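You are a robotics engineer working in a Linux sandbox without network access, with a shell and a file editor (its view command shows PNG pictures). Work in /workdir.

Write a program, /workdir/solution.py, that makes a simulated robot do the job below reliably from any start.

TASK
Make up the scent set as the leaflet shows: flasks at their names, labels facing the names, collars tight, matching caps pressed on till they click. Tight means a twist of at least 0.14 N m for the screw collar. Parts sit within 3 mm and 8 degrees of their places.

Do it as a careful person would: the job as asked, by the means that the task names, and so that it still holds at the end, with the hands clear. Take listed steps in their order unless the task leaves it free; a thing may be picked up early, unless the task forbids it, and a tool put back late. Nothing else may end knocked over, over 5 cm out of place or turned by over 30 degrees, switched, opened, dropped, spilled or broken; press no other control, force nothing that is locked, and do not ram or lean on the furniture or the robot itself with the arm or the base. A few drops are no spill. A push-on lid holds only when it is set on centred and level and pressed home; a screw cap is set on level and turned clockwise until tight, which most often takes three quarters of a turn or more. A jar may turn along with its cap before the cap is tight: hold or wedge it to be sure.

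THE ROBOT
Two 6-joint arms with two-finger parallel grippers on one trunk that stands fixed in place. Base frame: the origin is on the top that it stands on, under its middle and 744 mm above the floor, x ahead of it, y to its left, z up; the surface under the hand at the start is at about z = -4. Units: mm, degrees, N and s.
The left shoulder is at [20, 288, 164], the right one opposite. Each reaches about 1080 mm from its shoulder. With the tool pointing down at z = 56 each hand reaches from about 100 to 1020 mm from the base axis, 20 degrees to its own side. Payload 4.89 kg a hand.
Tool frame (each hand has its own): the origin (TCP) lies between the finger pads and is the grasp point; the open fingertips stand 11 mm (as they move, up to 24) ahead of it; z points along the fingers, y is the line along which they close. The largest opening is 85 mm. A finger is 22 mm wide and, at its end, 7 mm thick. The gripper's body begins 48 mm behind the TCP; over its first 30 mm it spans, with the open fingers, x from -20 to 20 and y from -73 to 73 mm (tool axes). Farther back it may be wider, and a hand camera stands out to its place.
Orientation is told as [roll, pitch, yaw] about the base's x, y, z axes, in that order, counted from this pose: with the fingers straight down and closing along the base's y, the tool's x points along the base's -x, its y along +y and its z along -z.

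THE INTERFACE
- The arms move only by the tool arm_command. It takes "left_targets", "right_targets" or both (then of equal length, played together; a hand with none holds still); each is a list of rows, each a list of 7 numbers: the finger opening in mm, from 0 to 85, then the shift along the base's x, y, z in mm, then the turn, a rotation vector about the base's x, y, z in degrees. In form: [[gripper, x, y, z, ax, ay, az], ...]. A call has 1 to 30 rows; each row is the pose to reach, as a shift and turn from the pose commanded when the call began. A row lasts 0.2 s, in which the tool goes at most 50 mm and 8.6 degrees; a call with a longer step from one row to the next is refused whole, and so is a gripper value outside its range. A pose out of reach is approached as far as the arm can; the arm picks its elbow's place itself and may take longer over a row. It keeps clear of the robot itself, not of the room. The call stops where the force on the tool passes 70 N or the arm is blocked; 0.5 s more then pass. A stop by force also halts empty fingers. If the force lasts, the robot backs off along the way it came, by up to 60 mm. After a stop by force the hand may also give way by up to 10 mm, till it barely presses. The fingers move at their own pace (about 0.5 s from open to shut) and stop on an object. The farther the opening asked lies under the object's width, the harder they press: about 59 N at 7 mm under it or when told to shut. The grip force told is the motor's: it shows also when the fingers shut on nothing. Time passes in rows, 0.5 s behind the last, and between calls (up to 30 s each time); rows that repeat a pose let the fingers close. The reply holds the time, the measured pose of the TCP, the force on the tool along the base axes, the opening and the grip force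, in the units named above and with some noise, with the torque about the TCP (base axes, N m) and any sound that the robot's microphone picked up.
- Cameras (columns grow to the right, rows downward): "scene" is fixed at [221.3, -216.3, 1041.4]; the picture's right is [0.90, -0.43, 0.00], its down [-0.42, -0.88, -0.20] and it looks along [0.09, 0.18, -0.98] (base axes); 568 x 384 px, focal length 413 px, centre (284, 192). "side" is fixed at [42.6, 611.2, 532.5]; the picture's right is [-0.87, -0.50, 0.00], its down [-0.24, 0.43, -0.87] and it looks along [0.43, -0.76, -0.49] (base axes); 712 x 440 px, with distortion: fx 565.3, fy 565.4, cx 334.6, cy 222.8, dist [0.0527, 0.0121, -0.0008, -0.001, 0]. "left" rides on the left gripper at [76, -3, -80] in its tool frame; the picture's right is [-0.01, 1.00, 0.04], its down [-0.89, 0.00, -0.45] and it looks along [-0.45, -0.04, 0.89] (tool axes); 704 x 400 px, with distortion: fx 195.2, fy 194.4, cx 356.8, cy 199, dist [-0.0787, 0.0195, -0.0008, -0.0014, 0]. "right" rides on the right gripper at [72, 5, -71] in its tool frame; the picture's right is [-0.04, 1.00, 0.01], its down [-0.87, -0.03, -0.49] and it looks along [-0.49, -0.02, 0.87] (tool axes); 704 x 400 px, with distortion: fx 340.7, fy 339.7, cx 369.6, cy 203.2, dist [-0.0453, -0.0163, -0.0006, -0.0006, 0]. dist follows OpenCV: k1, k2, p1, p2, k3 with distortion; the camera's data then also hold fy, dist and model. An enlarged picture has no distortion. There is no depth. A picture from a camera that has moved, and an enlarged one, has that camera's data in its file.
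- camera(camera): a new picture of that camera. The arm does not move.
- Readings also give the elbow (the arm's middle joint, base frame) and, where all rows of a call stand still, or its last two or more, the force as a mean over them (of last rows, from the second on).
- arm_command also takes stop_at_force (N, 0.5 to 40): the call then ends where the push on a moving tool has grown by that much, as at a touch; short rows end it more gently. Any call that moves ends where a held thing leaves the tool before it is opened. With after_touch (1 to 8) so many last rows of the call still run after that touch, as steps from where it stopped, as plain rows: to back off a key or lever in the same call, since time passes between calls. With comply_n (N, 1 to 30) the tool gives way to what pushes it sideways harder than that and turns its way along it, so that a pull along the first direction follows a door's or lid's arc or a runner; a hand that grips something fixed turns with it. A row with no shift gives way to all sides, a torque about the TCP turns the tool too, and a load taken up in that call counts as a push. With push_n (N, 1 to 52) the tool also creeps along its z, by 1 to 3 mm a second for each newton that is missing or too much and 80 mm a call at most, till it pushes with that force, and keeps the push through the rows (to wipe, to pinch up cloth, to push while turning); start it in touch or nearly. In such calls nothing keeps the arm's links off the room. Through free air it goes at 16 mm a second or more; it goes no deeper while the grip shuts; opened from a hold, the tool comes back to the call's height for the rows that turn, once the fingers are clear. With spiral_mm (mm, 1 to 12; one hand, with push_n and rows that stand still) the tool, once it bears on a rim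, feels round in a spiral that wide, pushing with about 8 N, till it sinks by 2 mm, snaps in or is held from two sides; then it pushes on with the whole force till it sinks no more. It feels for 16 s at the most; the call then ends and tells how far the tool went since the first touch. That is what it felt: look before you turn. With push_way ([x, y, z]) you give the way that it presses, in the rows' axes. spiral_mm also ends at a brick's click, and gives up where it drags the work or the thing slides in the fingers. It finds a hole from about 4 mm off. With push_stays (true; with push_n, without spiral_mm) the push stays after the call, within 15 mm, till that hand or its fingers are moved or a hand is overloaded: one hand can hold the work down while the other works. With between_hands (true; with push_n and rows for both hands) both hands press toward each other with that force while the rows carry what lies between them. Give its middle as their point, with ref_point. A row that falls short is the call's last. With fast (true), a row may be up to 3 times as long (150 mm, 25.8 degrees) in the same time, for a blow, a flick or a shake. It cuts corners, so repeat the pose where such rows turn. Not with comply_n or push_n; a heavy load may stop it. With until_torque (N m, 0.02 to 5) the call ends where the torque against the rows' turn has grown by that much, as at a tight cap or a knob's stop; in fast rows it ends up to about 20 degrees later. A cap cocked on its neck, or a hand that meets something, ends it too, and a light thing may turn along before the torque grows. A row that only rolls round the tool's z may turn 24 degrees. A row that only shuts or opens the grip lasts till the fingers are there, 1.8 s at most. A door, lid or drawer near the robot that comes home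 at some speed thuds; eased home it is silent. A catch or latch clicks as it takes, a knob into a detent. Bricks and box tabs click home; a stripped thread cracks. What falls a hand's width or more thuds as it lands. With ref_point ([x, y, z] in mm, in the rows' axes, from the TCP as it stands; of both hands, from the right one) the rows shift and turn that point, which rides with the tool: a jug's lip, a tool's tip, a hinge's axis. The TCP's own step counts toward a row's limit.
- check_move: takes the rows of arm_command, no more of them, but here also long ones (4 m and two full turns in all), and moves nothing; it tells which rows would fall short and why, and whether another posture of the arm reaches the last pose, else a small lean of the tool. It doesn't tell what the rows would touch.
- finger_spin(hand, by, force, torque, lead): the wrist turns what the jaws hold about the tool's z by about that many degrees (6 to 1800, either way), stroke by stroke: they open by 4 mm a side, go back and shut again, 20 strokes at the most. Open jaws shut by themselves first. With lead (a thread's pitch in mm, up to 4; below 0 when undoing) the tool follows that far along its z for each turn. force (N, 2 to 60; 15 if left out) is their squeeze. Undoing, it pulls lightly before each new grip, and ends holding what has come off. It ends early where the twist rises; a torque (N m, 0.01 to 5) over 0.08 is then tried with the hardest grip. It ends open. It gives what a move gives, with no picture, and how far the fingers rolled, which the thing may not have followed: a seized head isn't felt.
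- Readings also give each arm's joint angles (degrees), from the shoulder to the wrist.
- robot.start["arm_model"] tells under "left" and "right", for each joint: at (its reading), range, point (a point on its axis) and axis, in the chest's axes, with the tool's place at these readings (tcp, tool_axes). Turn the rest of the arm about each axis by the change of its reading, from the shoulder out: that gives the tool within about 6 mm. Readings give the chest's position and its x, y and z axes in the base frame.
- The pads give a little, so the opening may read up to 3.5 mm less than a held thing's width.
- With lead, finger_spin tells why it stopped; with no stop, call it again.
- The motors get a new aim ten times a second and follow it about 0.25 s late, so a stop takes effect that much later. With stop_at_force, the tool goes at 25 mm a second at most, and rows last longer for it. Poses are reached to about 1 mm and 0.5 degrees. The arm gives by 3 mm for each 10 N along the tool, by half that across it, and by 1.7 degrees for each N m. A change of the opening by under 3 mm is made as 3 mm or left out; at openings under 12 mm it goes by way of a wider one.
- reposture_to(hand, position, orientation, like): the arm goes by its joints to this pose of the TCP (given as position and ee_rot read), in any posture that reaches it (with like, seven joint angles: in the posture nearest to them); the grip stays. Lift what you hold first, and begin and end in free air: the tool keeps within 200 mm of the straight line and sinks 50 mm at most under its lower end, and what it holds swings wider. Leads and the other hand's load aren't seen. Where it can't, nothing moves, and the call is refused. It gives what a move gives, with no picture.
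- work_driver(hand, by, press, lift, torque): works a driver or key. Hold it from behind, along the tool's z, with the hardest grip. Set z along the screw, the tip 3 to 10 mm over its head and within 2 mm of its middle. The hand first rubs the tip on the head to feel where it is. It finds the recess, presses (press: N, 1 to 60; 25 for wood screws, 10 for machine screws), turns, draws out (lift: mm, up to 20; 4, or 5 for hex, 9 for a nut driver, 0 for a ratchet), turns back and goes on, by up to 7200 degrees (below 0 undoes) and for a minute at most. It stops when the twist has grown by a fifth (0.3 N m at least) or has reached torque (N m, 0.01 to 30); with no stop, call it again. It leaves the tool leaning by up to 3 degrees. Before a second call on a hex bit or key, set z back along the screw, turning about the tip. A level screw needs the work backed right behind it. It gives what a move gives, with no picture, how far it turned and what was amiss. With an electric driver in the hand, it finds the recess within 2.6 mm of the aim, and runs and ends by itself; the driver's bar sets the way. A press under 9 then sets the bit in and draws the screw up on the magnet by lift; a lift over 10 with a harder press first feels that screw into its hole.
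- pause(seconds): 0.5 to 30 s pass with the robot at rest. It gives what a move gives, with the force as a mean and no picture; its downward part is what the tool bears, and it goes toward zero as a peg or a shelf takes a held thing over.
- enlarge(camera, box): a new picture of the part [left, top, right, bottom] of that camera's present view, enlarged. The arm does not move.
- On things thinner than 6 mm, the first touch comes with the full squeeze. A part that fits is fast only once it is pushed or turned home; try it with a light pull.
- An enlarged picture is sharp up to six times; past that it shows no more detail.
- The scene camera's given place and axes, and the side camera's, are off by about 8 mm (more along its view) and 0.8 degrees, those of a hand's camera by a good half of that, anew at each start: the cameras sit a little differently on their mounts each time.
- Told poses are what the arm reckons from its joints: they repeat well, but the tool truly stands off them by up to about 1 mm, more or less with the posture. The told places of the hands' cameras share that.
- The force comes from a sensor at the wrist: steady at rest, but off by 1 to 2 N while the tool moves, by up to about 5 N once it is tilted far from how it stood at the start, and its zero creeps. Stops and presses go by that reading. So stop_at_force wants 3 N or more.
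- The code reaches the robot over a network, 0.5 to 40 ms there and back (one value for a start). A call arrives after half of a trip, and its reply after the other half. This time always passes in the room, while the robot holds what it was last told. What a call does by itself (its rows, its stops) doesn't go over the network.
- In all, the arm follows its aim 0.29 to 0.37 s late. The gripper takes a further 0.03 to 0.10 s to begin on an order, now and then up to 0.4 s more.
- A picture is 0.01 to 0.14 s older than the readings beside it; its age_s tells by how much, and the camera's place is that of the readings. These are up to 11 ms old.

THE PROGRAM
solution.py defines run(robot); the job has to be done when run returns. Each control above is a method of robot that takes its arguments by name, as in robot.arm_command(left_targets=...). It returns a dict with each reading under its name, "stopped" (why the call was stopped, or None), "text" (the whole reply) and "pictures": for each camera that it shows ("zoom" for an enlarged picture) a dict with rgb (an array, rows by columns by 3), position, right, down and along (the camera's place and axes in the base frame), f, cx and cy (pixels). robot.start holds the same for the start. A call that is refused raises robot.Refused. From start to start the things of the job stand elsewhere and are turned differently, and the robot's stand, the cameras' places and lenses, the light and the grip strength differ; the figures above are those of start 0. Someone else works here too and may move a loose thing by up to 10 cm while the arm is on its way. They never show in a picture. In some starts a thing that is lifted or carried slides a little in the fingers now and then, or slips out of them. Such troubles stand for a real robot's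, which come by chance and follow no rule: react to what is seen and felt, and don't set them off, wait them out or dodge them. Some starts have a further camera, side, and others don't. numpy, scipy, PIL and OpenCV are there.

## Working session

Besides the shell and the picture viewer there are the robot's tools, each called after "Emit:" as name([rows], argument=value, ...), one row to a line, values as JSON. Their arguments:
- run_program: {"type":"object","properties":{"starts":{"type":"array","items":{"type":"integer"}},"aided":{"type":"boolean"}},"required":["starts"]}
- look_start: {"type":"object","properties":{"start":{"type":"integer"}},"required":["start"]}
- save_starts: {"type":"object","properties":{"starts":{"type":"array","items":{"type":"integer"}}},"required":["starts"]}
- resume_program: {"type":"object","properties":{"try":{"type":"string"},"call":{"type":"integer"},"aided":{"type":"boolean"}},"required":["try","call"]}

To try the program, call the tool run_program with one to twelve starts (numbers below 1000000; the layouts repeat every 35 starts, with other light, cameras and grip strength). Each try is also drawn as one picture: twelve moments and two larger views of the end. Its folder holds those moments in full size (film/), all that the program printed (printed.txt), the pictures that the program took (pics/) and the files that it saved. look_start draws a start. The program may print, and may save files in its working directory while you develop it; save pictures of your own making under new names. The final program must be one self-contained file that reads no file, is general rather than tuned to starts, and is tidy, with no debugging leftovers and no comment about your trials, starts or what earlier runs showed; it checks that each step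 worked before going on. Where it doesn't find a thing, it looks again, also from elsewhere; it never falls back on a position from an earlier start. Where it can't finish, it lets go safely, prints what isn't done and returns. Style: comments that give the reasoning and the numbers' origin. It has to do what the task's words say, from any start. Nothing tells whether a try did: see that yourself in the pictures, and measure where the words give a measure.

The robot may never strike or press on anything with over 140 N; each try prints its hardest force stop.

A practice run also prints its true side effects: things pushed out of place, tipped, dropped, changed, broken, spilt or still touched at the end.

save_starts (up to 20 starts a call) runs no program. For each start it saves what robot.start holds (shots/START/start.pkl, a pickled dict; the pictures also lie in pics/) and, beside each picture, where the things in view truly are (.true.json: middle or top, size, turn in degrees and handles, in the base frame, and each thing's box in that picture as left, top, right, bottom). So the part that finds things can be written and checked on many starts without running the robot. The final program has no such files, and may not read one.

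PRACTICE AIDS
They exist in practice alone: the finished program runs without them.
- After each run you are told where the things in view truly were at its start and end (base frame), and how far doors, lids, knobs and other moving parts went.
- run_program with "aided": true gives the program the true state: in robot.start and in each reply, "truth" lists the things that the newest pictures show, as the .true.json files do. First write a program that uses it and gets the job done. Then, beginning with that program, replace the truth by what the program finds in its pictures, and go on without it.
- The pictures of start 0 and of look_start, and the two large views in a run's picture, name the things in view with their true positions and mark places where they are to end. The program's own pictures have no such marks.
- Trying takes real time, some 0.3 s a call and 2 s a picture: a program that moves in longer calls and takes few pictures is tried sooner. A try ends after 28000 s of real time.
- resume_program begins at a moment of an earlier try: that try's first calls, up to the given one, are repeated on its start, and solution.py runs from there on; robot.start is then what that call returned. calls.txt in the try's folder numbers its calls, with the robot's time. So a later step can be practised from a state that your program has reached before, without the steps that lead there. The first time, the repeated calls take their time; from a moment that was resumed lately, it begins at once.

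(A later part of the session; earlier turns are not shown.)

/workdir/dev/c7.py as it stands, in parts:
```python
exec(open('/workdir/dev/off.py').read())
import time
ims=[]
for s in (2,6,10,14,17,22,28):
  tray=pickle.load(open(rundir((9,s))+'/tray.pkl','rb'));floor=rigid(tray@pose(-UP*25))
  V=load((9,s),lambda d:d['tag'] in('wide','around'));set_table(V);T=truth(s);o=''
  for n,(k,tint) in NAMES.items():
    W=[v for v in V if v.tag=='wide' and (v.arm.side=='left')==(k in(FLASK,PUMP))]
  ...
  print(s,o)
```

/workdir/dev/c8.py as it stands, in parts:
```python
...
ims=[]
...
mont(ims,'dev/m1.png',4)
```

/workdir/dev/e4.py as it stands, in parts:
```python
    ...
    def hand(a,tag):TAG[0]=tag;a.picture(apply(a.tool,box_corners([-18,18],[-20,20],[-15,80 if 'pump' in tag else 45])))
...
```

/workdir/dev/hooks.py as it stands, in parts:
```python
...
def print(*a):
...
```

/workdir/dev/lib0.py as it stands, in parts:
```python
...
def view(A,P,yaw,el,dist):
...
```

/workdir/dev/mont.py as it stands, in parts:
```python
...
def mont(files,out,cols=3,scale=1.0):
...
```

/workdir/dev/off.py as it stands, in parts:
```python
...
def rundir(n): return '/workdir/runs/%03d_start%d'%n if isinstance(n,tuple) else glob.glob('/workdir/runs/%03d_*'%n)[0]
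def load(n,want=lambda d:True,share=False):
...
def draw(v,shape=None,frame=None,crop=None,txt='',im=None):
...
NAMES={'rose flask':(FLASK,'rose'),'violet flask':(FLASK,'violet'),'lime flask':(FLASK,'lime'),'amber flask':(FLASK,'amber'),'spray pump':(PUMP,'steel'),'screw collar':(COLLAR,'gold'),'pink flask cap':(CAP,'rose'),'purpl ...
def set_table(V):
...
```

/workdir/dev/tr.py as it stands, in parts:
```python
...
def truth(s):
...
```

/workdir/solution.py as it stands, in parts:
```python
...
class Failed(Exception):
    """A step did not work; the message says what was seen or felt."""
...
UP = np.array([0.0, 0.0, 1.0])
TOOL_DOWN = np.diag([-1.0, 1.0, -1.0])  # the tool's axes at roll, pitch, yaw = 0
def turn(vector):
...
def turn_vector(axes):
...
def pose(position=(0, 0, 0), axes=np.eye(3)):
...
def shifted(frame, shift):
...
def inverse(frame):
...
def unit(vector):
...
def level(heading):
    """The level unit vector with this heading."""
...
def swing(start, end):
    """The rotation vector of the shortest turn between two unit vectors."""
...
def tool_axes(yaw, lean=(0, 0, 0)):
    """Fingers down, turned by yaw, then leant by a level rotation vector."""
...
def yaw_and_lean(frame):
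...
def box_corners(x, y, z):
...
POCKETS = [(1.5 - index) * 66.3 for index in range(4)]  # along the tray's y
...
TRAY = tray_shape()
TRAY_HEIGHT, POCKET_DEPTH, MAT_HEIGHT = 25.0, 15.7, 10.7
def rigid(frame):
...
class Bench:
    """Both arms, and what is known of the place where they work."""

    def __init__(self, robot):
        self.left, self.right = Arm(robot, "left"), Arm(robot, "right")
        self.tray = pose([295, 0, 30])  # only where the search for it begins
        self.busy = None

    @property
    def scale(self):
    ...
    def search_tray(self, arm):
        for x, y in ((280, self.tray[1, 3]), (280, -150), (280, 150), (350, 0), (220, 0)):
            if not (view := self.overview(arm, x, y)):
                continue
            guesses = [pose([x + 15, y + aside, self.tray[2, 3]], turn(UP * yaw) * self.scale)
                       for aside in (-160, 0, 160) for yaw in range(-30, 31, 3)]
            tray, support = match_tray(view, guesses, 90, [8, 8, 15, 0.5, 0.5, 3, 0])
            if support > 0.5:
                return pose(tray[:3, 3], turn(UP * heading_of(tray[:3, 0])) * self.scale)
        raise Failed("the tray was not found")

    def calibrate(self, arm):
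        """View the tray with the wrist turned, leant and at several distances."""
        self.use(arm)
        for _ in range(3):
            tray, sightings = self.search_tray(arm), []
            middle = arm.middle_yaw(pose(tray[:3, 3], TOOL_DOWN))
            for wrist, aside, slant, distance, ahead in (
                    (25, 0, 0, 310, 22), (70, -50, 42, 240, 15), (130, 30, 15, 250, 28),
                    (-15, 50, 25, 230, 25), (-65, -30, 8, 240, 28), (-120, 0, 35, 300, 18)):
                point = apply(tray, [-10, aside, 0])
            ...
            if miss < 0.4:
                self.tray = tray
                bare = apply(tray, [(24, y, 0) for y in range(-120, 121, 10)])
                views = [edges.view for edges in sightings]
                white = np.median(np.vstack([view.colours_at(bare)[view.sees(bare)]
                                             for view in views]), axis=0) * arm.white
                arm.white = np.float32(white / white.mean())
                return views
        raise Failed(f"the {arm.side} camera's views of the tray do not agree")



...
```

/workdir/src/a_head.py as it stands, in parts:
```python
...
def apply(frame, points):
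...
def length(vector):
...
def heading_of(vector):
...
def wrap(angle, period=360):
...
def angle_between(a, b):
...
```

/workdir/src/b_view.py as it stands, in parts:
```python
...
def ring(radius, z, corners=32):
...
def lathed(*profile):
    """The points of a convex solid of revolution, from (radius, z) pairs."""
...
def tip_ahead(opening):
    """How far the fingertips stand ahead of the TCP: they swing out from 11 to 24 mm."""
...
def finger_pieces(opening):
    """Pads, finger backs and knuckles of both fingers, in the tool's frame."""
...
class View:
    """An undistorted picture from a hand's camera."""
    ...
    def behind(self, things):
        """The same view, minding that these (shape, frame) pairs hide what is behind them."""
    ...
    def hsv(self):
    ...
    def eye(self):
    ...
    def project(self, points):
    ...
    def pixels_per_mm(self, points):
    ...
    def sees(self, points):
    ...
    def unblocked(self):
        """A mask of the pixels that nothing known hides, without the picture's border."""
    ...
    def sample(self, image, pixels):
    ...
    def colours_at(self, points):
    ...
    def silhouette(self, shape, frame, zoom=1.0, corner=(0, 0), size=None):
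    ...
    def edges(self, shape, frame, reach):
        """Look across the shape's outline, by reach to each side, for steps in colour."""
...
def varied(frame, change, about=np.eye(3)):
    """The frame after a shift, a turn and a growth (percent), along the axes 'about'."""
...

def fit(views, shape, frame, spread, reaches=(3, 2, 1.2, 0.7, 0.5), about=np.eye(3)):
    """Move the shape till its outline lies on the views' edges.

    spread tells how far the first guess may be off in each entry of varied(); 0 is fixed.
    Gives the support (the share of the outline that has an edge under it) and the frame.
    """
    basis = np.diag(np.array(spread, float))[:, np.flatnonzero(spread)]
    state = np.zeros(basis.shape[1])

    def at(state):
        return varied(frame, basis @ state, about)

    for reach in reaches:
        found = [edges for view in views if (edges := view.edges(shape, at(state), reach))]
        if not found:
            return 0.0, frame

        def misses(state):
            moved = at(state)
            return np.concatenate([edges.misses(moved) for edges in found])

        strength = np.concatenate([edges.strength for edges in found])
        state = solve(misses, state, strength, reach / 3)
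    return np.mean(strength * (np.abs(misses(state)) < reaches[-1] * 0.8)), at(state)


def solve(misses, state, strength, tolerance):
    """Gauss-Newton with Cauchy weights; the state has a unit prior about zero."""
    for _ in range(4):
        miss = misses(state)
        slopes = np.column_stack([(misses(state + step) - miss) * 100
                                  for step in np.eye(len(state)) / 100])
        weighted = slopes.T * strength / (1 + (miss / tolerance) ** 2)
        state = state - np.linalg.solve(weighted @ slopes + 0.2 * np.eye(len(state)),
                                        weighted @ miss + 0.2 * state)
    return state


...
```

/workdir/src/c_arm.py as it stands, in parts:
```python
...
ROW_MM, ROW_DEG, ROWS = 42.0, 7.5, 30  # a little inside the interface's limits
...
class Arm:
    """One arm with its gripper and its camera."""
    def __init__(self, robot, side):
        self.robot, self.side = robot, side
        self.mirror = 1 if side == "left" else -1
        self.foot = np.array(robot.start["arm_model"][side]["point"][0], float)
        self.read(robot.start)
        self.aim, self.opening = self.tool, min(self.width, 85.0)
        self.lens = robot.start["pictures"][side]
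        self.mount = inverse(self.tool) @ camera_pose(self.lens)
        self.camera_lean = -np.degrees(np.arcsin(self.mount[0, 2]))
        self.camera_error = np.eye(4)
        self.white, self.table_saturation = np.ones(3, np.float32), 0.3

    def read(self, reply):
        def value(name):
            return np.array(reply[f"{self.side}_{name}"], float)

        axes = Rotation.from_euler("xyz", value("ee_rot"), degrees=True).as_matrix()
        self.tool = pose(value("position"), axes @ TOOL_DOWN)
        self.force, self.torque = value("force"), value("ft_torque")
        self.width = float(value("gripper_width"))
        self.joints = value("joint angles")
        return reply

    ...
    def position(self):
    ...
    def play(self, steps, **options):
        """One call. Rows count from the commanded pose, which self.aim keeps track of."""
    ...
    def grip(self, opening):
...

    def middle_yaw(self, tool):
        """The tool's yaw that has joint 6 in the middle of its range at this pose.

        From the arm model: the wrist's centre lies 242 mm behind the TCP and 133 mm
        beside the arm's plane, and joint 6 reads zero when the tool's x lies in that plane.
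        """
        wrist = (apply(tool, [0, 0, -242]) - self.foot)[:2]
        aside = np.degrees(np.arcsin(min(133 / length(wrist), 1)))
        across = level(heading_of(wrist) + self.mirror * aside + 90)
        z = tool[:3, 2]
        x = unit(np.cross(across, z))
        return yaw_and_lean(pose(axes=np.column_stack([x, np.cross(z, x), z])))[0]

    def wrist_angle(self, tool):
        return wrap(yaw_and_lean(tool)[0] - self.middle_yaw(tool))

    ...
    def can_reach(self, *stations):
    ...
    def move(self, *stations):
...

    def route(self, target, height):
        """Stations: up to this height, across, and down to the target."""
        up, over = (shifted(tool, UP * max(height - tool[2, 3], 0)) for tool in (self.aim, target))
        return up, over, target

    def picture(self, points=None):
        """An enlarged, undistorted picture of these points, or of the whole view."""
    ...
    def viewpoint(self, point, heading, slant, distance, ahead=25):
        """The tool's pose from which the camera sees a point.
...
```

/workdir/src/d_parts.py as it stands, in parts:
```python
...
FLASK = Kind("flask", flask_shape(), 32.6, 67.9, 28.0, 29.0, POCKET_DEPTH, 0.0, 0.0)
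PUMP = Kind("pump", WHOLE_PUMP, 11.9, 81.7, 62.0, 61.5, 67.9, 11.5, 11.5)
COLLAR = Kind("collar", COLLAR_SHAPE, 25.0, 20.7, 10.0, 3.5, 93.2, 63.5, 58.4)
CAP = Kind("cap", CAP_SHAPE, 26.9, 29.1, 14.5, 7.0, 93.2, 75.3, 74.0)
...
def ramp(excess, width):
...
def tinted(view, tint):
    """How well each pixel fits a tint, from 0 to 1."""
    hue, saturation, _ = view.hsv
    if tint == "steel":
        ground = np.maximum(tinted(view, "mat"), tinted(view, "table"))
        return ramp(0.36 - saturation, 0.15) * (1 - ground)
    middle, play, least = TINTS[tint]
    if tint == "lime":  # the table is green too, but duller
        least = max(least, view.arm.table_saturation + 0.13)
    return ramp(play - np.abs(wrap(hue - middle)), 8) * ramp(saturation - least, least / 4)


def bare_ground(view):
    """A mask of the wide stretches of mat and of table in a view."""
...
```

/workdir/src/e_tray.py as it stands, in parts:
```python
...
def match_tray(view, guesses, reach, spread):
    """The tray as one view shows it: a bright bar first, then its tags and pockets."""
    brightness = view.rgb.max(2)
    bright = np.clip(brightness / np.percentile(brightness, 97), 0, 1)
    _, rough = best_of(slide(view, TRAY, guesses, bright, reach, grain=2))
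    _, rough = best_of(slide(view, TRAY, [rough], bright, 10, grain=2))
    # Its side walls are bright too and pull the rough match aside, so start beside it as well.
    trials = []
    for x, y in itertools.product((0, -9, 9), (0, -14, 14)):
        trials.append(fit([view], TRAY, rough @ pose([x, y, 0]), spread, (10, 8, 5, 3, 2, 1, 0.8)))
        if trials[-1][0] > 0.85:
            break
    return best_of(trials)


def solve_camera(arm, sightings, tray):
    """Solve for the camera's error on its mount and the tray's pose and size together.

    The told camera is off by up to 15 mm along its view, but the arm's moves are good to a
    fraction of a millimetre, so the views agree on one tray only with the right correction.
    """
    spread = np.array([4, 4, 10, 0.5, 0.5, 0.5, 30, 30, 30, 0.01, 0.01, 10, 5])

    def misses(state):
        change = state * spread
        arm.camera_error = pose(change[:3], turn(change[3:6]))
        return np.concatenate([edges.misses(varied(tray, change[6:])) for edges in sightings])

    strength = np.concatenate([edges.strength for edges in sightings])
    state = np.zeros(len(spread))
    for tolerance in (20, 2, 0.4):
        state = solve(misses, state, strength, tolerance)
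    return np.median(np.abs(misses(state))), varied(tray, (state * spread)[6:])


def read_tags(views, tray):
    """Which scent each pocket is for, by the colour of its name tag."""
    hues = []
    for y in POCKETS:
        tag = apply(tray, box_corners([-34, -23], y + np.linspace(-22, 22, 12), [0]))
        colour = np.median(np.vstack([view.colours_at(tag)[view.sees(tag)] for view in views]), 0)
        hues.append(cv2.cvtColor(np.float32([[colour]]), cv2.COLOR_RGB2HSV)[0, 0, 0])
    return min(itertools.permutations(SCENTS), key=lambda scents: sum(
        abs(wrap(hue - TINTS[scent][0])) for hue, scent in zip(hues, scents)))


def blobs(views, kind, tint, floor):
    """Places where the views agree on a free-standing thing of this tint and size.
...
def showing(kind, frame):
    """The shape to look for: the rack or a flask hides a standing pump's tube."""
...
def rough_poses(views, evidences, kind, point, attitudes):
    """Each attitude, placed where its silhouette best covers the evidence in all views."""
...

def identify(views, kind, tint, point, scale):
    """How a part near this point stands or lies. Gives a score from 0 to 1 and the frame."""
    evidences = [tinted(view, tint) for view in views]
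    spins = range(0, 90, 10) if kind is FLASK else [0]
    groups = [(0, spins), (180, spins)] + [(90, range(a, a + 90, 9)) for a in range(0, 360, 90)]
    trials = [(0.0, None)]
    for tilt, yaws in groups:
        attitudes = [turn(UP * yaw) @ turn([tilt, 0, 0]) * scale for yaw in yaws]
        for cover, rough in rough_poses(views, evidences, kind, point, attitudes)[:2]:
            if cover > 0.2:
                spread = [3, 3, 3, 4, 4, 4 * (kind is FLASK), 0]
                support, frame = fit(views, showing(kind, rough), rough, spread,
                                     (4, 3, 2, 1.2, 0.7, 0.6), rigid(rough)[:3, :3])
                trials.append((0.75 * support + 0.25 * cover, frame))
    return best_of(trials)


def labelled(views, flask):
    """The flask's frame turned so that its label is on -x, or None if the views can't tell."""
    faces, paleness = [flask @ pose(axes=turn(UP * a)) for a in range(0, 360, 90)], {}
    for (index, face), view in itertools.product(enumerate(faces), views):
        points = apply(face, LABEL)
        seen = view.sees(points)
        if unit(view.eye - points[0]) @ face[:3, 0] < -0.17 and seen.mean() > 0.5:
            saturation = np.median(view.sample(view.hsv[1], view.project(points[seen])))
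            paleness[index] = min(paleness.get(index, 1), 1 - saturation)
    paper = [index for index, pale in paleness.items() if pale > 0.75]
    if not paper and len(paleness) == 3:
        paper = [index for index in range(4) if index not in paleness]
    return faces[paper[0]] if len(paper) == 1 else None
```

View /workdir/dev/m1.png

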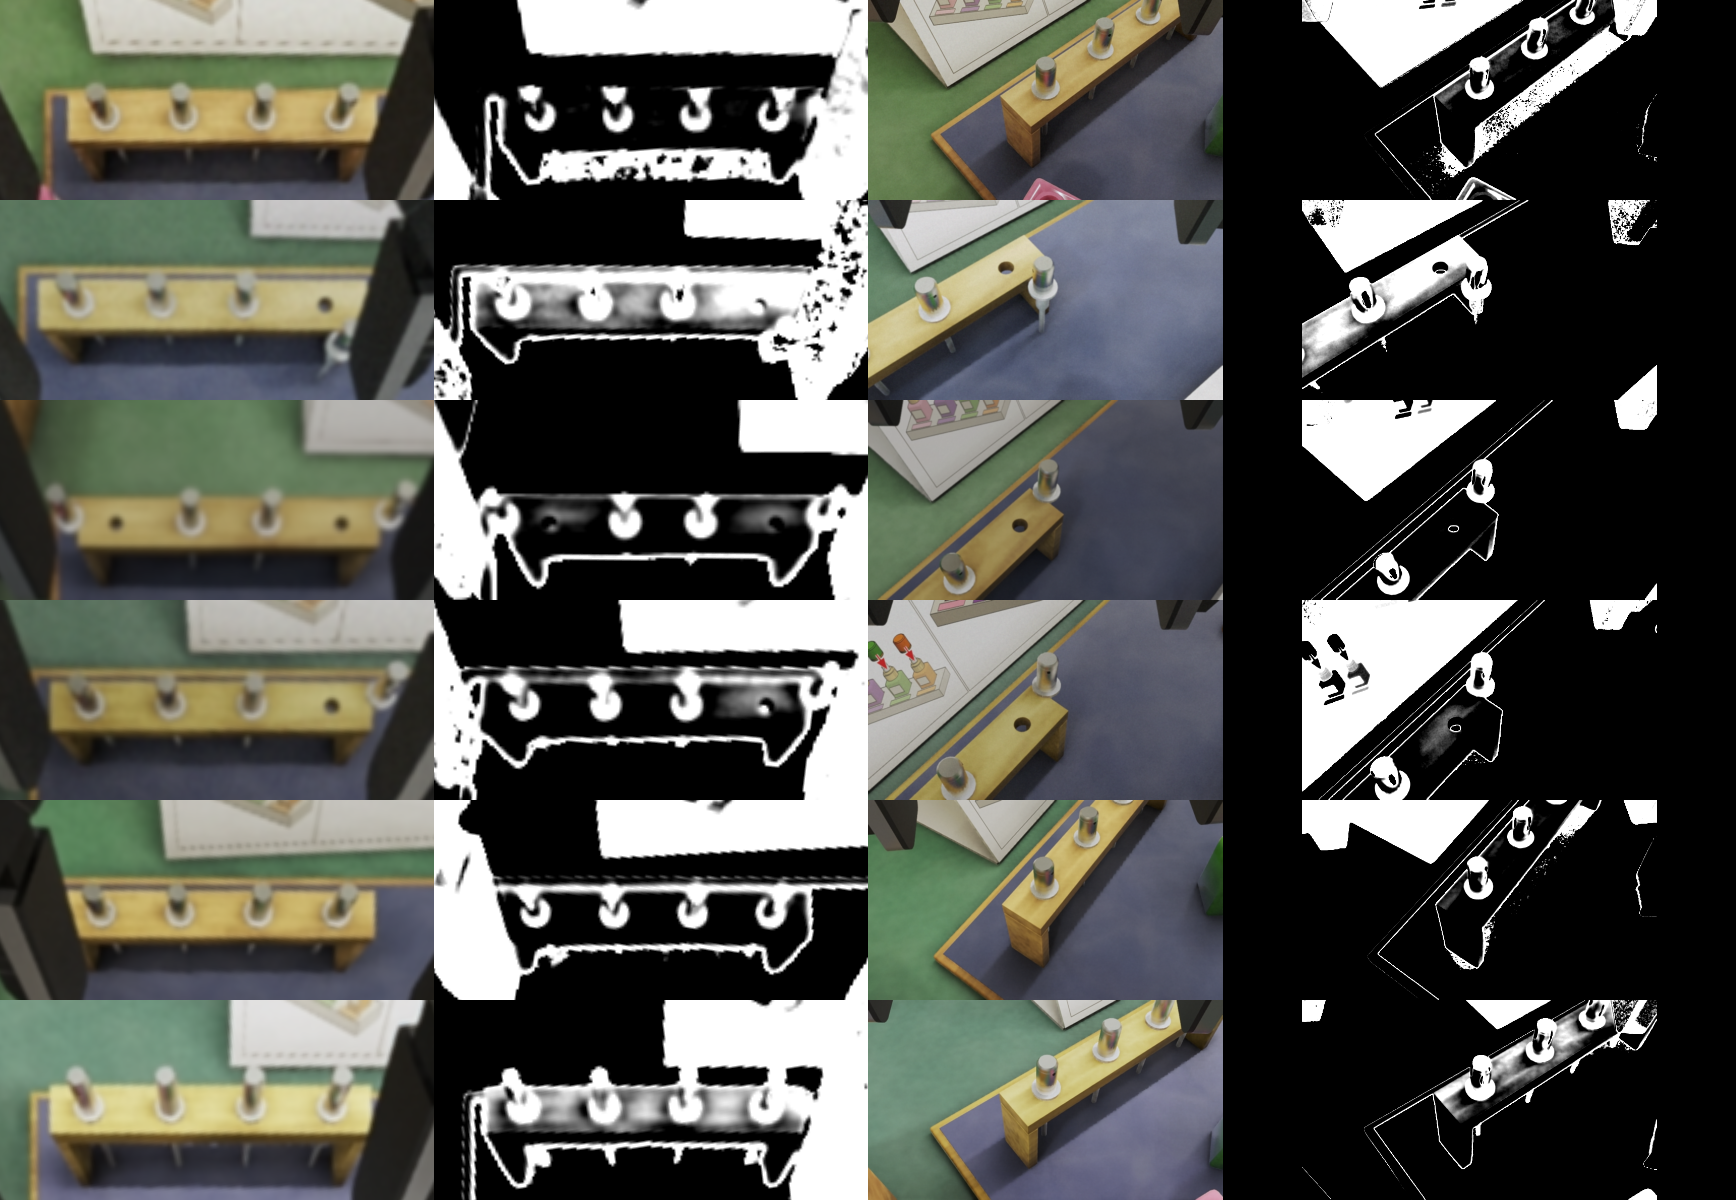

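```bash
cd /workdir && python - <<'E'
s=open('src/d_parts.py').read()
s=s.replace('''    hue, saturation, _ = view.hsv
    if tint == "steel":
        ground = np.maximum(tinted(view, "mat"), tinted(view, "table"))
        return ramp(0.36 - saturation, 0.15) * (1 - ground)
''','''    hue, saturation, brightness = view.hsv
    if tint == "pale":
        ground = np.maximum(tinted(view, "mat"), tinted(view, "table"))
        light = ramp(brightness / np.median(brightness) - 0.8, 0.2)
        return ramp(0.25 - saturation, 0.1) * light * (1 - ground * ramp(saturation - 0.1, 0.04))
''')
open('src/d_parts.py','w').write(s)
E
sed -i "s/'steel'/'pale'/g" dev/off.py dev/c8.py
python dev/c7.py | sed -E 's/^([0-9]+).*(spray.*)screw.*/\1 \2/'
cat > dev/c9.py <<'E'
exec(open('/workdir/dev/off.py').read())
import time
ims=[];_b=best_of
def best_of(r):
    global R;R=sorted(r,key=lambda x:-x[0]);return _b(r)
for s in (2,6,10,14,17,22,28):
  tray=pickle.load(open(rundir((9,s))+'/tray.pkl','rb'));sc=length(tray[:3,0])
  V=load((9,s),lambda d:d['tag']=='wide' or isinstance(d['tag'],tuple));set_table(V)
  for n,(k,tint) in NAMES.items():
    W=[v for v in V if v.tag[0]==n]
    if len(W)<2:continue
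    P=W[0].tag[1]+UP*(20 if k is PUMP else 0)+[3,-3,0];t=time.time()
    score,f=identify(W,k,tint,P,sc);t=time.time()-t
    other=[r for r in R if r[1] is None or angle_between(r[1][:3,2],f[:3,2])>30][0]
    lab=labelled(W,f) if k is FLASK else None
    tt=[t for t in truth(s) if np.allclose(t['centre'],W[0].tag[1],atol=1.1)][0]
    wrong=identify(W,*{COLLAR.name:(CAP,'amber'),CAP.name:(COLLAR,'gold') if tint=='amber' else (FLASK,tint),FLASK.name:(CAP,tint),PUMP.name:(COLLAR,'gold')}[k.name],P,sc)[0]
    print(s,n[:12],'%.2f other %.2f wrong %.2f'%(score,other[0],wrong),(apply(f,UP*k.top/2)-W[0].tag[1]).round(1),'tilt %.1f/%d'%(angle_between(f[:3,2],UP),tt['tilt']),'%.1fs'%t,'' if k is not FLASK else None if lab is None else round(wrap(heading_of(lab[:3,0])-90-tt['yaw'])))
    if score<.8 or tt['tilt']>2: ims+=[draw(v,k.shape,f,200,'%d %d'%(s,v.n)) for v in W]
mont(ims,'dev/m1.png',8)
E
python dev/c9.py
```

```text
2 spray:(27 -230,-70,7) (24 82,324,62) (24 229,302,6) (18 18,122,63) (16 190,338,7) (16 -34,287,7) (16 29,342,7) (16 -28,122,62) (15 30,-182,62) 
6 spray:(32 62,302,35) (28 50,334,35) 22 (22 53,187,63) (19 -58,286,35) (19 -24,334,63) (19 22,128,63) (18 -26,126,62) (17 229,-208,7) 
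10 spray:(45 -230,130,63) (30 190,44,7) (30 -62,328,7) (27 230,68,7) 23 (21 43,322,63) (21 -14,184,34) 20 (19 229,130,7)! 
14 spray:(54 -230,34,63) (24 229,74,7) (20 -66,320,7) (19 -16,186,63) (19 54,190,7) (18 15,126,63) 17 (17 149,324,63) (16 -32,126,63) 
17 spray:(27 -10,199,63) (26 -229,201,7) (24 -62,313,62) (24 -183,229,62) (22 197,355,7) (22 58,183,62) (19 -226,261,7) (19 74,-191,63) (18 22,125,62)! 
22 spray:(33 -230,80,62) (31 -230,132,62) (24 -32,296,63) (19 22,123,62) (19 64,187,62) (18 -24,124,63) (15 -62,208,6) (13 175,304,35) 12 
28 spray:(39 -139,253,35) (31 20,269,63) (26 -67,344,7) (23 -67,311,6) (22 -16,185,63) (20 52,189,7) (19 230,59,6) (18 -229,-48,35) (18 14,123,62) 
2 lime flask 0.78 other 0.75 wrong 0.59 [ 0.2 -0.4 -0.3] tilt 0.3/0 0.6s 1
2 amber flask 0.82 other 0.74 wrong 0.59 [0.3 0.4 0.3] tilt 89.7/90 0.6s None
2 spray pump 0.80 other 0.00 wrong 0.37 [-0.1  0.1 -0.4] tilt 0.4/0 0.3s 
2 screw collar 0.85 other 0.73 wrong 0.48 [-0.2  0.2 -0.1] tilt 0.5/0 0.3s 
2 green flask  0.89 other 0.75 wrong 0.26 [-0.2 -0.5 -0.5] tilt 0.7/0 0.5s 
6 rose flask 0.84 other 0.77 wrong 0.48 [  0.1   0.  -13.1] tilt 179.6/0 0.6s 0
6 amber flask 0.76 other 0.75 wrong 0.51 [ 1.   0.7 -0.1] tilt 0.1/0 0.6s 0
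6 spray pump 0.79 other 0.35 wrong 0.28 [ 0.8 -0.1 -0.4] tilt 0.3/0 0.6s 
6 screw collar 0.86 other 0.73 wrong 0.45 [0.3 0.3 0.8] tilt 0.4/0 0.3s 
6 pink flask c 0.84 other 0.70 wrong 0.26 [0.1 0.  1.5] tilt 0.6/0 0.4s 
6 green flask  0.92 other 0.78 wrong 0.27 [-0.1 -0.5  1.2] tilt 0.6/0 0.4s 
6 orange flask 0.91 other 0.77 wrong 0.51 [0.5 0.2 0.9] tilt 0.6/0 0.4s 
10 rose flask 0.90 other 0.89 wrong 0.42 [ -0.1  -0.  -12.8] tilt 179.9/0 0.6s None
10 violet flask 0.79 other 0.74 wrong 0.58 [-0.6 -0.   0.4] tilt 0.2/0 0.5s 0
10 amber flask 0.84 other 0.83 wrong 0.48 [ -0.4   0.7 -12.6] tilt 179.7/0 0.6s 0
10 spray pump 0.79 other 0.27 wrong 0.43 [-0.4 -0.4 -0.9] tilt 3.0/3 0.4s 
10 screw collar 0.87 other 0.73 wrong 0.45 [-0.2 -0.4 -0.6] tilt 1.1/0 0.3s 
10 pink flask c 0.93 other 0.80 wrong 0.27 [-0.2 -0.3  0.9] tilt 0.8/0 0.4s 
10 green flask  0.95 other 0.81 wrong 0.28 [-0.1 -0.4  0.5] tilt 0.3/0 0.4s 
10 orange flask 0.90 other 0.77 wrong 0.50 [-0.4 -0.2  1. ] tilt 0.6/0 0.4s 
14 rose flask 0.86 other 0.84 wrong 0.53 [ -0.2  -0.1 -12.3] tilt 179.9/0 0.6s None
14 violet flask 0.81 other 0.81 wrong 0.59 [-0.3  0.   0.9] tilt 0.2/0 0.6s -1
14 spray pump 0.77 other 0.27 wrong 0.31 [ 0.3 -0.6  0.1] tilt 0.3/0 0.3s 
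14 screw collar 0.83 other 0.69 wrong 0.48 [-0.4  0.  -0.2] tilt 0.2/0 0.3s 
14 pink flask c 0.85 other 0.74 wrong 0.25 [-0.5 -0.3  0.6] tilt 0.7/0 0.4s 
14 purple flask 0.82 other 0.75 wrong 0.23 [ 0.6 -0.   0.1] tilt 0.9/0 0.5s 
14 green flask  0.86 other 0.82 wrong 0.32 [-0.1  0.3 -0.4] tilt 90.0/90 0.4s 
17 violet flask 0.78 other 0.74 wrong 0.57 [-0.7 -0.2 -0.1] tilt 0.2/0 0.6s 0
17 spray pump 0.79 other 0.35 wrong 0.31 [-0.9 -0.3 -0.6] tilt 3.1/3 0.5s 
17 screw collar 0.93 other 0.79 wrong 0.52 [ 0.2 -0.5 -0.5] tilt 0.5/0 0.3s 
17 pink flask c 0.89 other 0.75 wrong 0.23 [ 0.7 -1.2  0.1] tilt 0.6/0 0.4s 
17 green flask  0.95 other 0.80 wrong 0.28 [ 0.4 -1.3 -0.4] tilt 0.5/0 0.4s 
22 spray pump 0.81 other 0.00 wrong 0.29 [ 0.2  1.3 -0.3] tilt 0.2/0 0.3s 
22 screw collar 0.70 other 0.59 wrong 0.39 [2.3 1.6 2.2] tilt 0.6/0 0.3s 
22 pink flask c 0.94 other 0.81 wrong 0.24 [ 0.8  0.2 -0.4] tilt 0.7/0 0.4s 
22 green flask  0.84 other 0.82 wrong 0.29 [ 0.5  0.7 -1.2] tilt 87.6/90 0.4s 
28 lime flask 0.81 other 0.77 wrong 0.54 [-0.  -0.9  0.3] tilt 0.2/0 0.6s 1
28 amber flask 0.75 other 0.66 wrong 0.40 [-1.4  0.   1.2] tilt 90.7/90 0.6s 178
28 spray pump 0.81 other 0.33 wrong 0.30 [-1.  -0.5  0.7] tilt 0.5/0 0.7s 
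28 screw collar 0.87 other 0.75 wrong 0.44 [-0.9 -0.6 -0.2] tilt 0.6/0 0.3s 
28 purple flask 0.94 other 0.81 wrong 0.29 [-0.4 -0.9 -0. ] tilt 0.9/0 0.4s 
28 green flask  0.92 other 0.79 wrong 0.24 [-0.8 -0.2 -0.1] tilt 0.1/0 0.4s 
28 orange flask 0.93 other 0.79 wrong 0.54 [-1.1 -0.1  0.1] tilt 0.1/0 0.4s 
```

View /workdir/dev/m1.png

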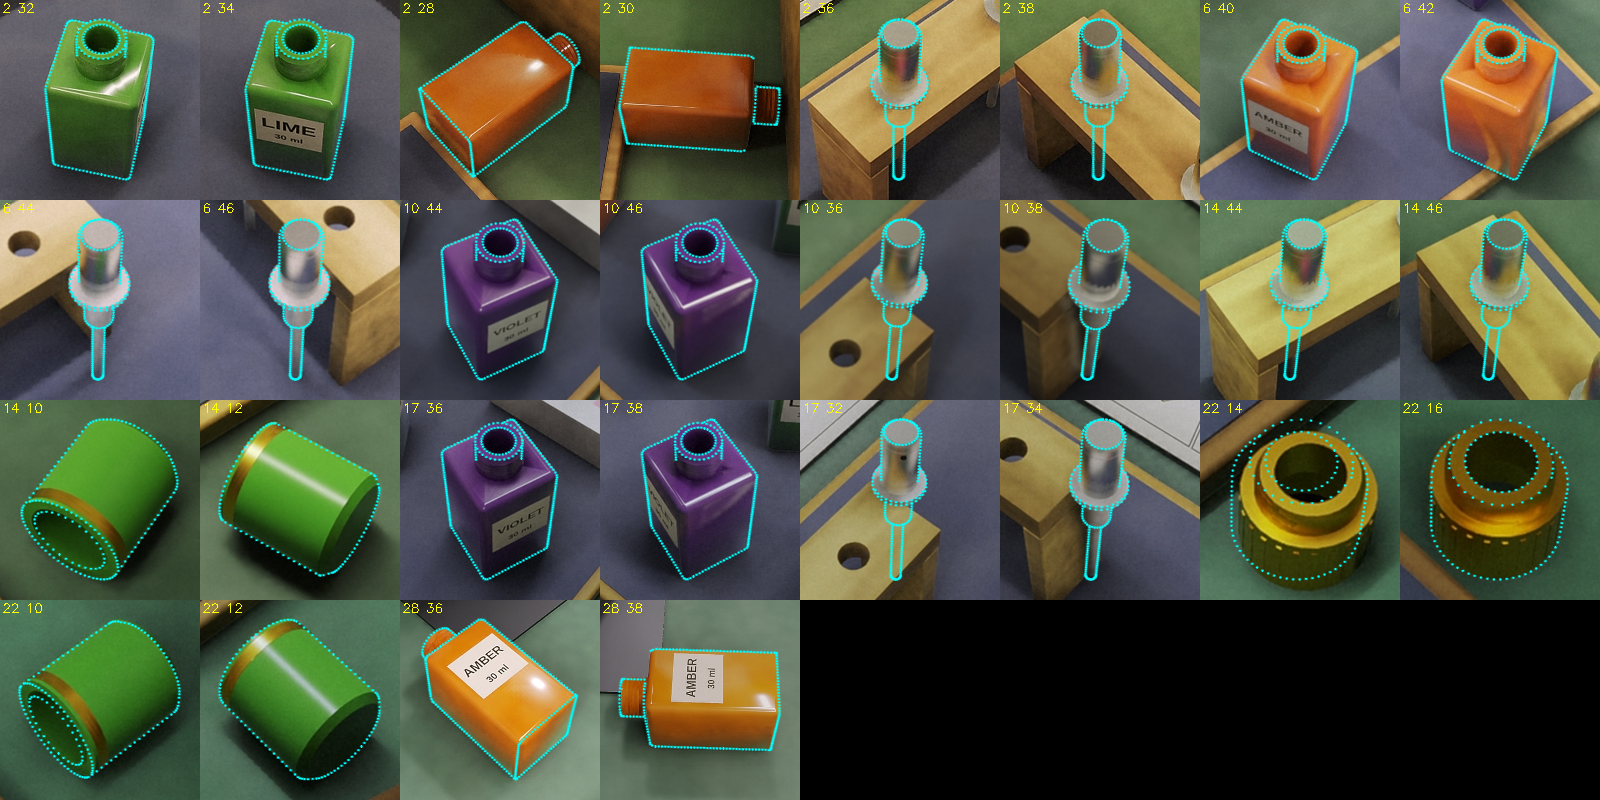

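```bash
cd /workdir && python - <<'E'
s=open('src/b_view.py').read()
s=s.replace('''def solve(misses''','''def fit_nearby(views, shape, frame, spread, changes, reaches, about=np.eye(3)):
    """Like fit, but unless that sits well at once, also from these changes of the frame."""
    trials = []
    for change in ([0] * 7, *changes):
        trials.append(fit(views, shape, varied(frame, change, about), spread, reaches, about))
        if trials[-1][0] > 0.85:
            break
    return best_of(trials)


def each_way(*steps):
    """Changes for varied(): one step at a time, forth and back."""
    changes = np.eye(7)[:len(steps)] * np.array(steps)[:, None]
    return [sign * change for change in changes if change.any() for sign in (1, -1)]


def solve(misses''')
s=s.replace("def fit(views, shape, frame, spread, reaches=(3, 2, 1.2, 0.7, 0.5), about","NEAR = 4, 3, 2, 1.2, 0.7, 0.6  # how far a fit looks for edges, round by round\n\n\ndef fit(views, shape, frame, spread, reaches=NEAR, about").replace("changes, reaches, about=","changes, reaches=NEAR, about=")
open('src/b_view.py','w').write(s)

s=open('src/e_tray.py').read()
a=s.index("    trials = []\n    for x, y in");b=s.index("def solve_camera")
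s=s[:a]+'''    beside = [(x, y, 0, 0, 0, 0, 0) for x in (0, -9, 9) for y in (0, -14, 14)][1:]
    return fit_nearby([view], TRAY, rough, spread, beside, (10, 8, 5, 3, 2, 1, 0.8))


'''+s[b:]
a=s.index("def identify(");b=s.index("def labelled(")
s=s[:a]+'''def banded(views, cap):
    """From 0 to 1, how plainly a gold band shows 4 mm from the cap's open end."""
    contrasts = []
    for view in views:
        band, wall = (apply(cap, ring(13.45, z)) for z in (3.7, 9))
        facing = (unit(band - band.mean(0)) * unit(view.eye - band)).sum(1) > 0.2
        a, b = view.colours_at(band), view.colours_at(wall)
        contrasts += list(length((a - b) / (a + b + 20))[facing & view.sees(band)])
    return min(np.mean(contrasts or [0]) / 0.15, 1)


def identify(views, kind, tint, point, scale):
    """How a part near this point stands or lies. Gives a score from 0 to 1 and the frame."""
    evidences = [tinted(view, tint) for view in views]
    spread = [3, 3, 3, 4, 4, 4 * (kind is FLASK), 0]
    groups = [(0, range(0, 90, 10) if kind is FLASK else [0])]
    groups += [(90, range(yaw, yaw + 90, 9)) for yaw in range(0, 360, 90)]
    if kind in (COLLAR, CAP):  # only these stay standing on their heads
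        groups.append((180, [0]))
    trials = [(0.0, None)]
    for tilt, yaws in groups:
        attitudes = [turn(UP * yaw) @ turn([tilt, 0, 0]) * scale for yaw in yaws]
        for cover, rough in rough_poses(views, evidences, kind, point, attitudes)[:2]:
            if cover > 0.15:
                support, frame = fit_nearby(views, showing(kind, rough), rough, spread,
                                            each_way(3, 3, 3), about=rigid(rough)[:3, :3])
                unmarked = 1 - banded(views, frame) if kind is CAP else 0
                trials.append((0.75 * support + 0.25 * cover - 0.15 * unmarked, frame))
    return best_of(trials)


'''+s[b:]
open('src/e_tray.py','w').write(s)
import os;os.rename('src/e_tray.py','src/e_see.py')

s=open('src/c_arm.py').read()
s=s.replace('''        self.joints = value("joint angles")
''','''        self.heard += str(reply.get("heard") or "")
''').replace('''        self.force, self.torque = value("force"), value("ft_torque")
        self.width = float(value("gripper_width"))
''','''        self.force, self.width = value("force"), float(value("gripper_width"))
''').replace("        self.read(robot.start)\n","        self.heard = \"\"\n        self.read(robot.start)\n")
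s=s.replace('''    def route(self''','''    def feel(self, target, pace):
        """Go straight on, by pace mm a row, till 5 N tell of a touch. Gives the way left."""
        start, end = self.aim[:3, 3], target[:3, 3]
        places = np.linspace(start, end, int(length(end - start) / pace) + 2)[1:]
        steps = [pose(place, target[:3, :3]) for place in places]
        for first in range(0, len(steps), ROWS):
            if self.play(steps[first:first + ROWS], stop_at_force=5)["stopped"]:
                break
        return (end - self.position) @ unit(end - start)

    def rise(self, height):
        self.move(shifted(self.aim, UP * height))

    def route(self''')
open('src/c_arm.py','w').write(s)
E
cat > src/f_grasp.py <<'E'
# ---------------------------------------------------------------- choosing a grasp

SPARE = 7.0      # air between each open pad and the part
STEEPEST = 58.0  # leant any farther, the gripper's body would touch the table


def lowest(shape, frame):
    return apply(frame, shape.points)[:, 2].min()


def slant_of(tool, frame):
    """How far the tool will lean once the part that it holds is upright."""
    return angle_between(tool[:3, 2], -frame[:3, 2])


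def grasps(kind, frame):
    """Tool poses that pinch the part across its axis, closing along a level line."""
    axes = rigid(frame)[:3, :3]
    lines = np.array([axes @ level(yaw) for yaw in range(0, 360, 90 if kind is FLASK else 15)])
    lines = lines[np.abs(lines[:, 2]) < np.abs(lines[:, 2]).min() + 0.1]
    tools = []
    for y, lean in itertools.product(lines, (0, 15, -15, 30, -30, 44, -44, 57, -57)):
        z = turn(y * lean) @ unit(y * y[2] - UP)
        way = axes.T @ z
        # The 22 mm wide fingertip is set so that its leading corner ends at the given height.
        corner = 11 * length(way[:2])
        height = kind.tips + corner if way[2] < 0.3 else kind.top - 9 - corner
        if way[2] > 0.1 and kind in (FLASK, PUMP):
            continue
        tip = apply(frame, [*11 * way[:2], height])
        tip[2] = max(tip[2], lowest(kind.shape, frame) + 2.5 + 11 * length(z[:2]))
        tools.append(pose(tip - z * tip_ahead(kind.width),
                          np.column_stack([np.cross(y, z), y, z])))
    return tools


class Room:
    """Free space: a point is free where some view sees bare mat or table through it."""

    def __init__(self, views, floor, kind, frame):
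        self.floor, self.kind, self.maps = floor, kind, []
        for view in views:
            rim = int(5 * view.pixels_per_mm(frame[:3, 3])) // 2 * 2 + 3
            part = cv2.dilate(view.silhouette(kind.shape, frame), np.ones((rim, rim)))
            free = np.uint8((bare_ground(view) | part) * view.unblocked())
            inside, outside = (cv2.distanceTransform(mask, cv2.DIST_L2, 3)
                               for mask in (free, 1 - free))
            self.maps.append((view, np.pad((inside - outside)[1:-1, 1:-1], 1,
                                           constant_values=-1e5)))

    def clearance(self, points):
        return np.max([headroom(self.floor, points)]
                      + [view.sample(gaps, view.project(points)) / view.pixels_per_mm(points)
                         for view, gaps in self.maps], axis=0)

    def costs(self, arm, tools):
        """For each pose of the open hand, how deep it comes into what may be occupied."""
        fingers = np.vstack(finger_pieces(self.kind.width + 2 * SPARE))
        points = np.array([np.vstack([apply(tool, fingers), arm.bulk(tool)]) for tool in tools])
        gaps = self.clearance(points)
        over_mat = points[:, len(fingers):, 2] - self.floor[2, 3]
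        gaps[:, len(fingers):] = np.minimum(gaps[:, len(fingers):], over_mat)
        depths = np.clip(8 - gaps, 0, 40)
        return (depths ** 3).sum(1) ** (1 / 3) / 2 + 100 * (over_mat.min(1) < 3)


def headroom(floor, points):
    """How far points are above all things. Baskets and finished flasks are 105 to 115 mm tall;
    the leaflet rises behind the mat, leaning back, to 240 mm."""
    x, _, z = np.moveaxis(apply(inverse(floor), points), -1, 0)
    return np.minimum(z - 115, np.maximum(z - 245, 210 + 0.35 * z - x))


E
python - <<'E'
s=open('/workdir/src/c_arm.py').read()
a=s.index("    def middle_yaw");b=s.index("    def wrist_angle")
s=s[:a]+'''    def middle_axes(self, tool):
        """The tool's axes at this pose, but with joint 6 in the middle of its range.

        From the arm model: the wrist's centre lies 242 mm behind the TCP and 133 mm
        beside the arm's plane, and joint 6 reads zero when the tool's x lies in that plane.
        """
        wrist = (apply(tool, [0, 0, -242]) - self.foot)[:2]
        aside = np.degrees(np.arcsin(min(133 / length(wrist), 1)))
        across = level(heading_of(wrist) + self.mirror * aside + 90)
        z = tool[:3, 2]
        x = unit(np.cross(across, z))
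        return np.column_stack([x, np.cross(z, x), z])

    def middle_yaw(self, tool):
        return yaw_and_lean(self.middle_axes(tool))[0]

    def bulk(self, tool):
        """Points on the gripper's body, on the camera, and under the two wrist joints."""
        body = lathed((38, -80), (42, -150))[::4]
        camera = apply(self.mount, box_corners([-24, 24], [-24, 24], [-28, 3]))
        wrist = apply(tool, [0, 0, -242])
        joints = [lathed((45, -45))[::4] + wrist + self.middle_axes(tool)[:, 0] * back
                  for back in (0, 100)]
        return np.vstack([apply(tool, body), apply(tool, camera), *joints])

'''+s[b:]
open('/workdir/src/c_arm.py','w').write(s)
E
cat > src/g_bench.py <<'E'
# ---------------------------------------------------------------- looking about

class Bench:
    """Both arms, and what is known of the place where they work."""

    def __init__(self, robot):
        self.left, self.right = Arm(robot, "left"), Arm(robot, "right")
        self.arm = None                 # the one at work; the other is parked
        self.tray = pose([285, 0, 30])  # only where the search for it begins
        self.trays = {}                 # the arms' reckonings differ by a millimetre or so
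        self.scents = ()
        self.fitted = []                # (kind, pocket) of what is in the tray
        self.overviews, self.ruled_out = [], []

    @property
    def scale(self):
        return length(self.tray[:3, 0])

    @property
    def floor(self):
        """A frame on the mat under the tray."""
        return rigid(self.tray @ pose(-UP * TRAY_HEIGHT))

    @property
    def cruising(self):
        """The TCP's height at which the fingertips pass over everything on the table."""
        return self.floor[2, 3] + 150

    def place_of(self, pocket, height):
        return self.tray @ pose([0, POCKETS[pocket], height - POCKET_DEPTH])

    def contents(self, but=None):
        return [(kind.shape, self.place_of(pocket, kind.seat))
                for kind, pocket in self.fitted if (kind, pocket) != but]

    def park(self, arm):
        """Straight ahead of its foot: so its shoulder, which stands out sideways, is clear of
        the tray, and its hand is higher than the leaflet."""
        arm.opening = 85
        arm.move(*arm.route(pose([510, arm.mirror * 300, 290], tool_axes(0)), 230))

    def use(self, arm):
        if self.arm is not arm:
            if self.arm:
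                self.park(self.arm)
            self.arm, self.tray = arm, self.trays.get(arm, self.tray)

    def look_from(self, tool):
        arm = self.arm
        route = arm.route(tool, self.cruising)
        if headroom(self.floor, arm.bulk(tool)).min() < 5 or not arm.can_reach(*route):
            return False
        arm.opening = 85
        arm.move(*route)
        return True

    def overview(self, x, y):
        """A picture from straight above this place, or from as near to that as the arm gets."""
        for farther in (0, 40, -40, 80):
            below = np.array([x + farther, y, 0])
            if self.look_from(self.arm.viewpoint(below, 0, 0, 340, self.arm.camera_lean - 5)):
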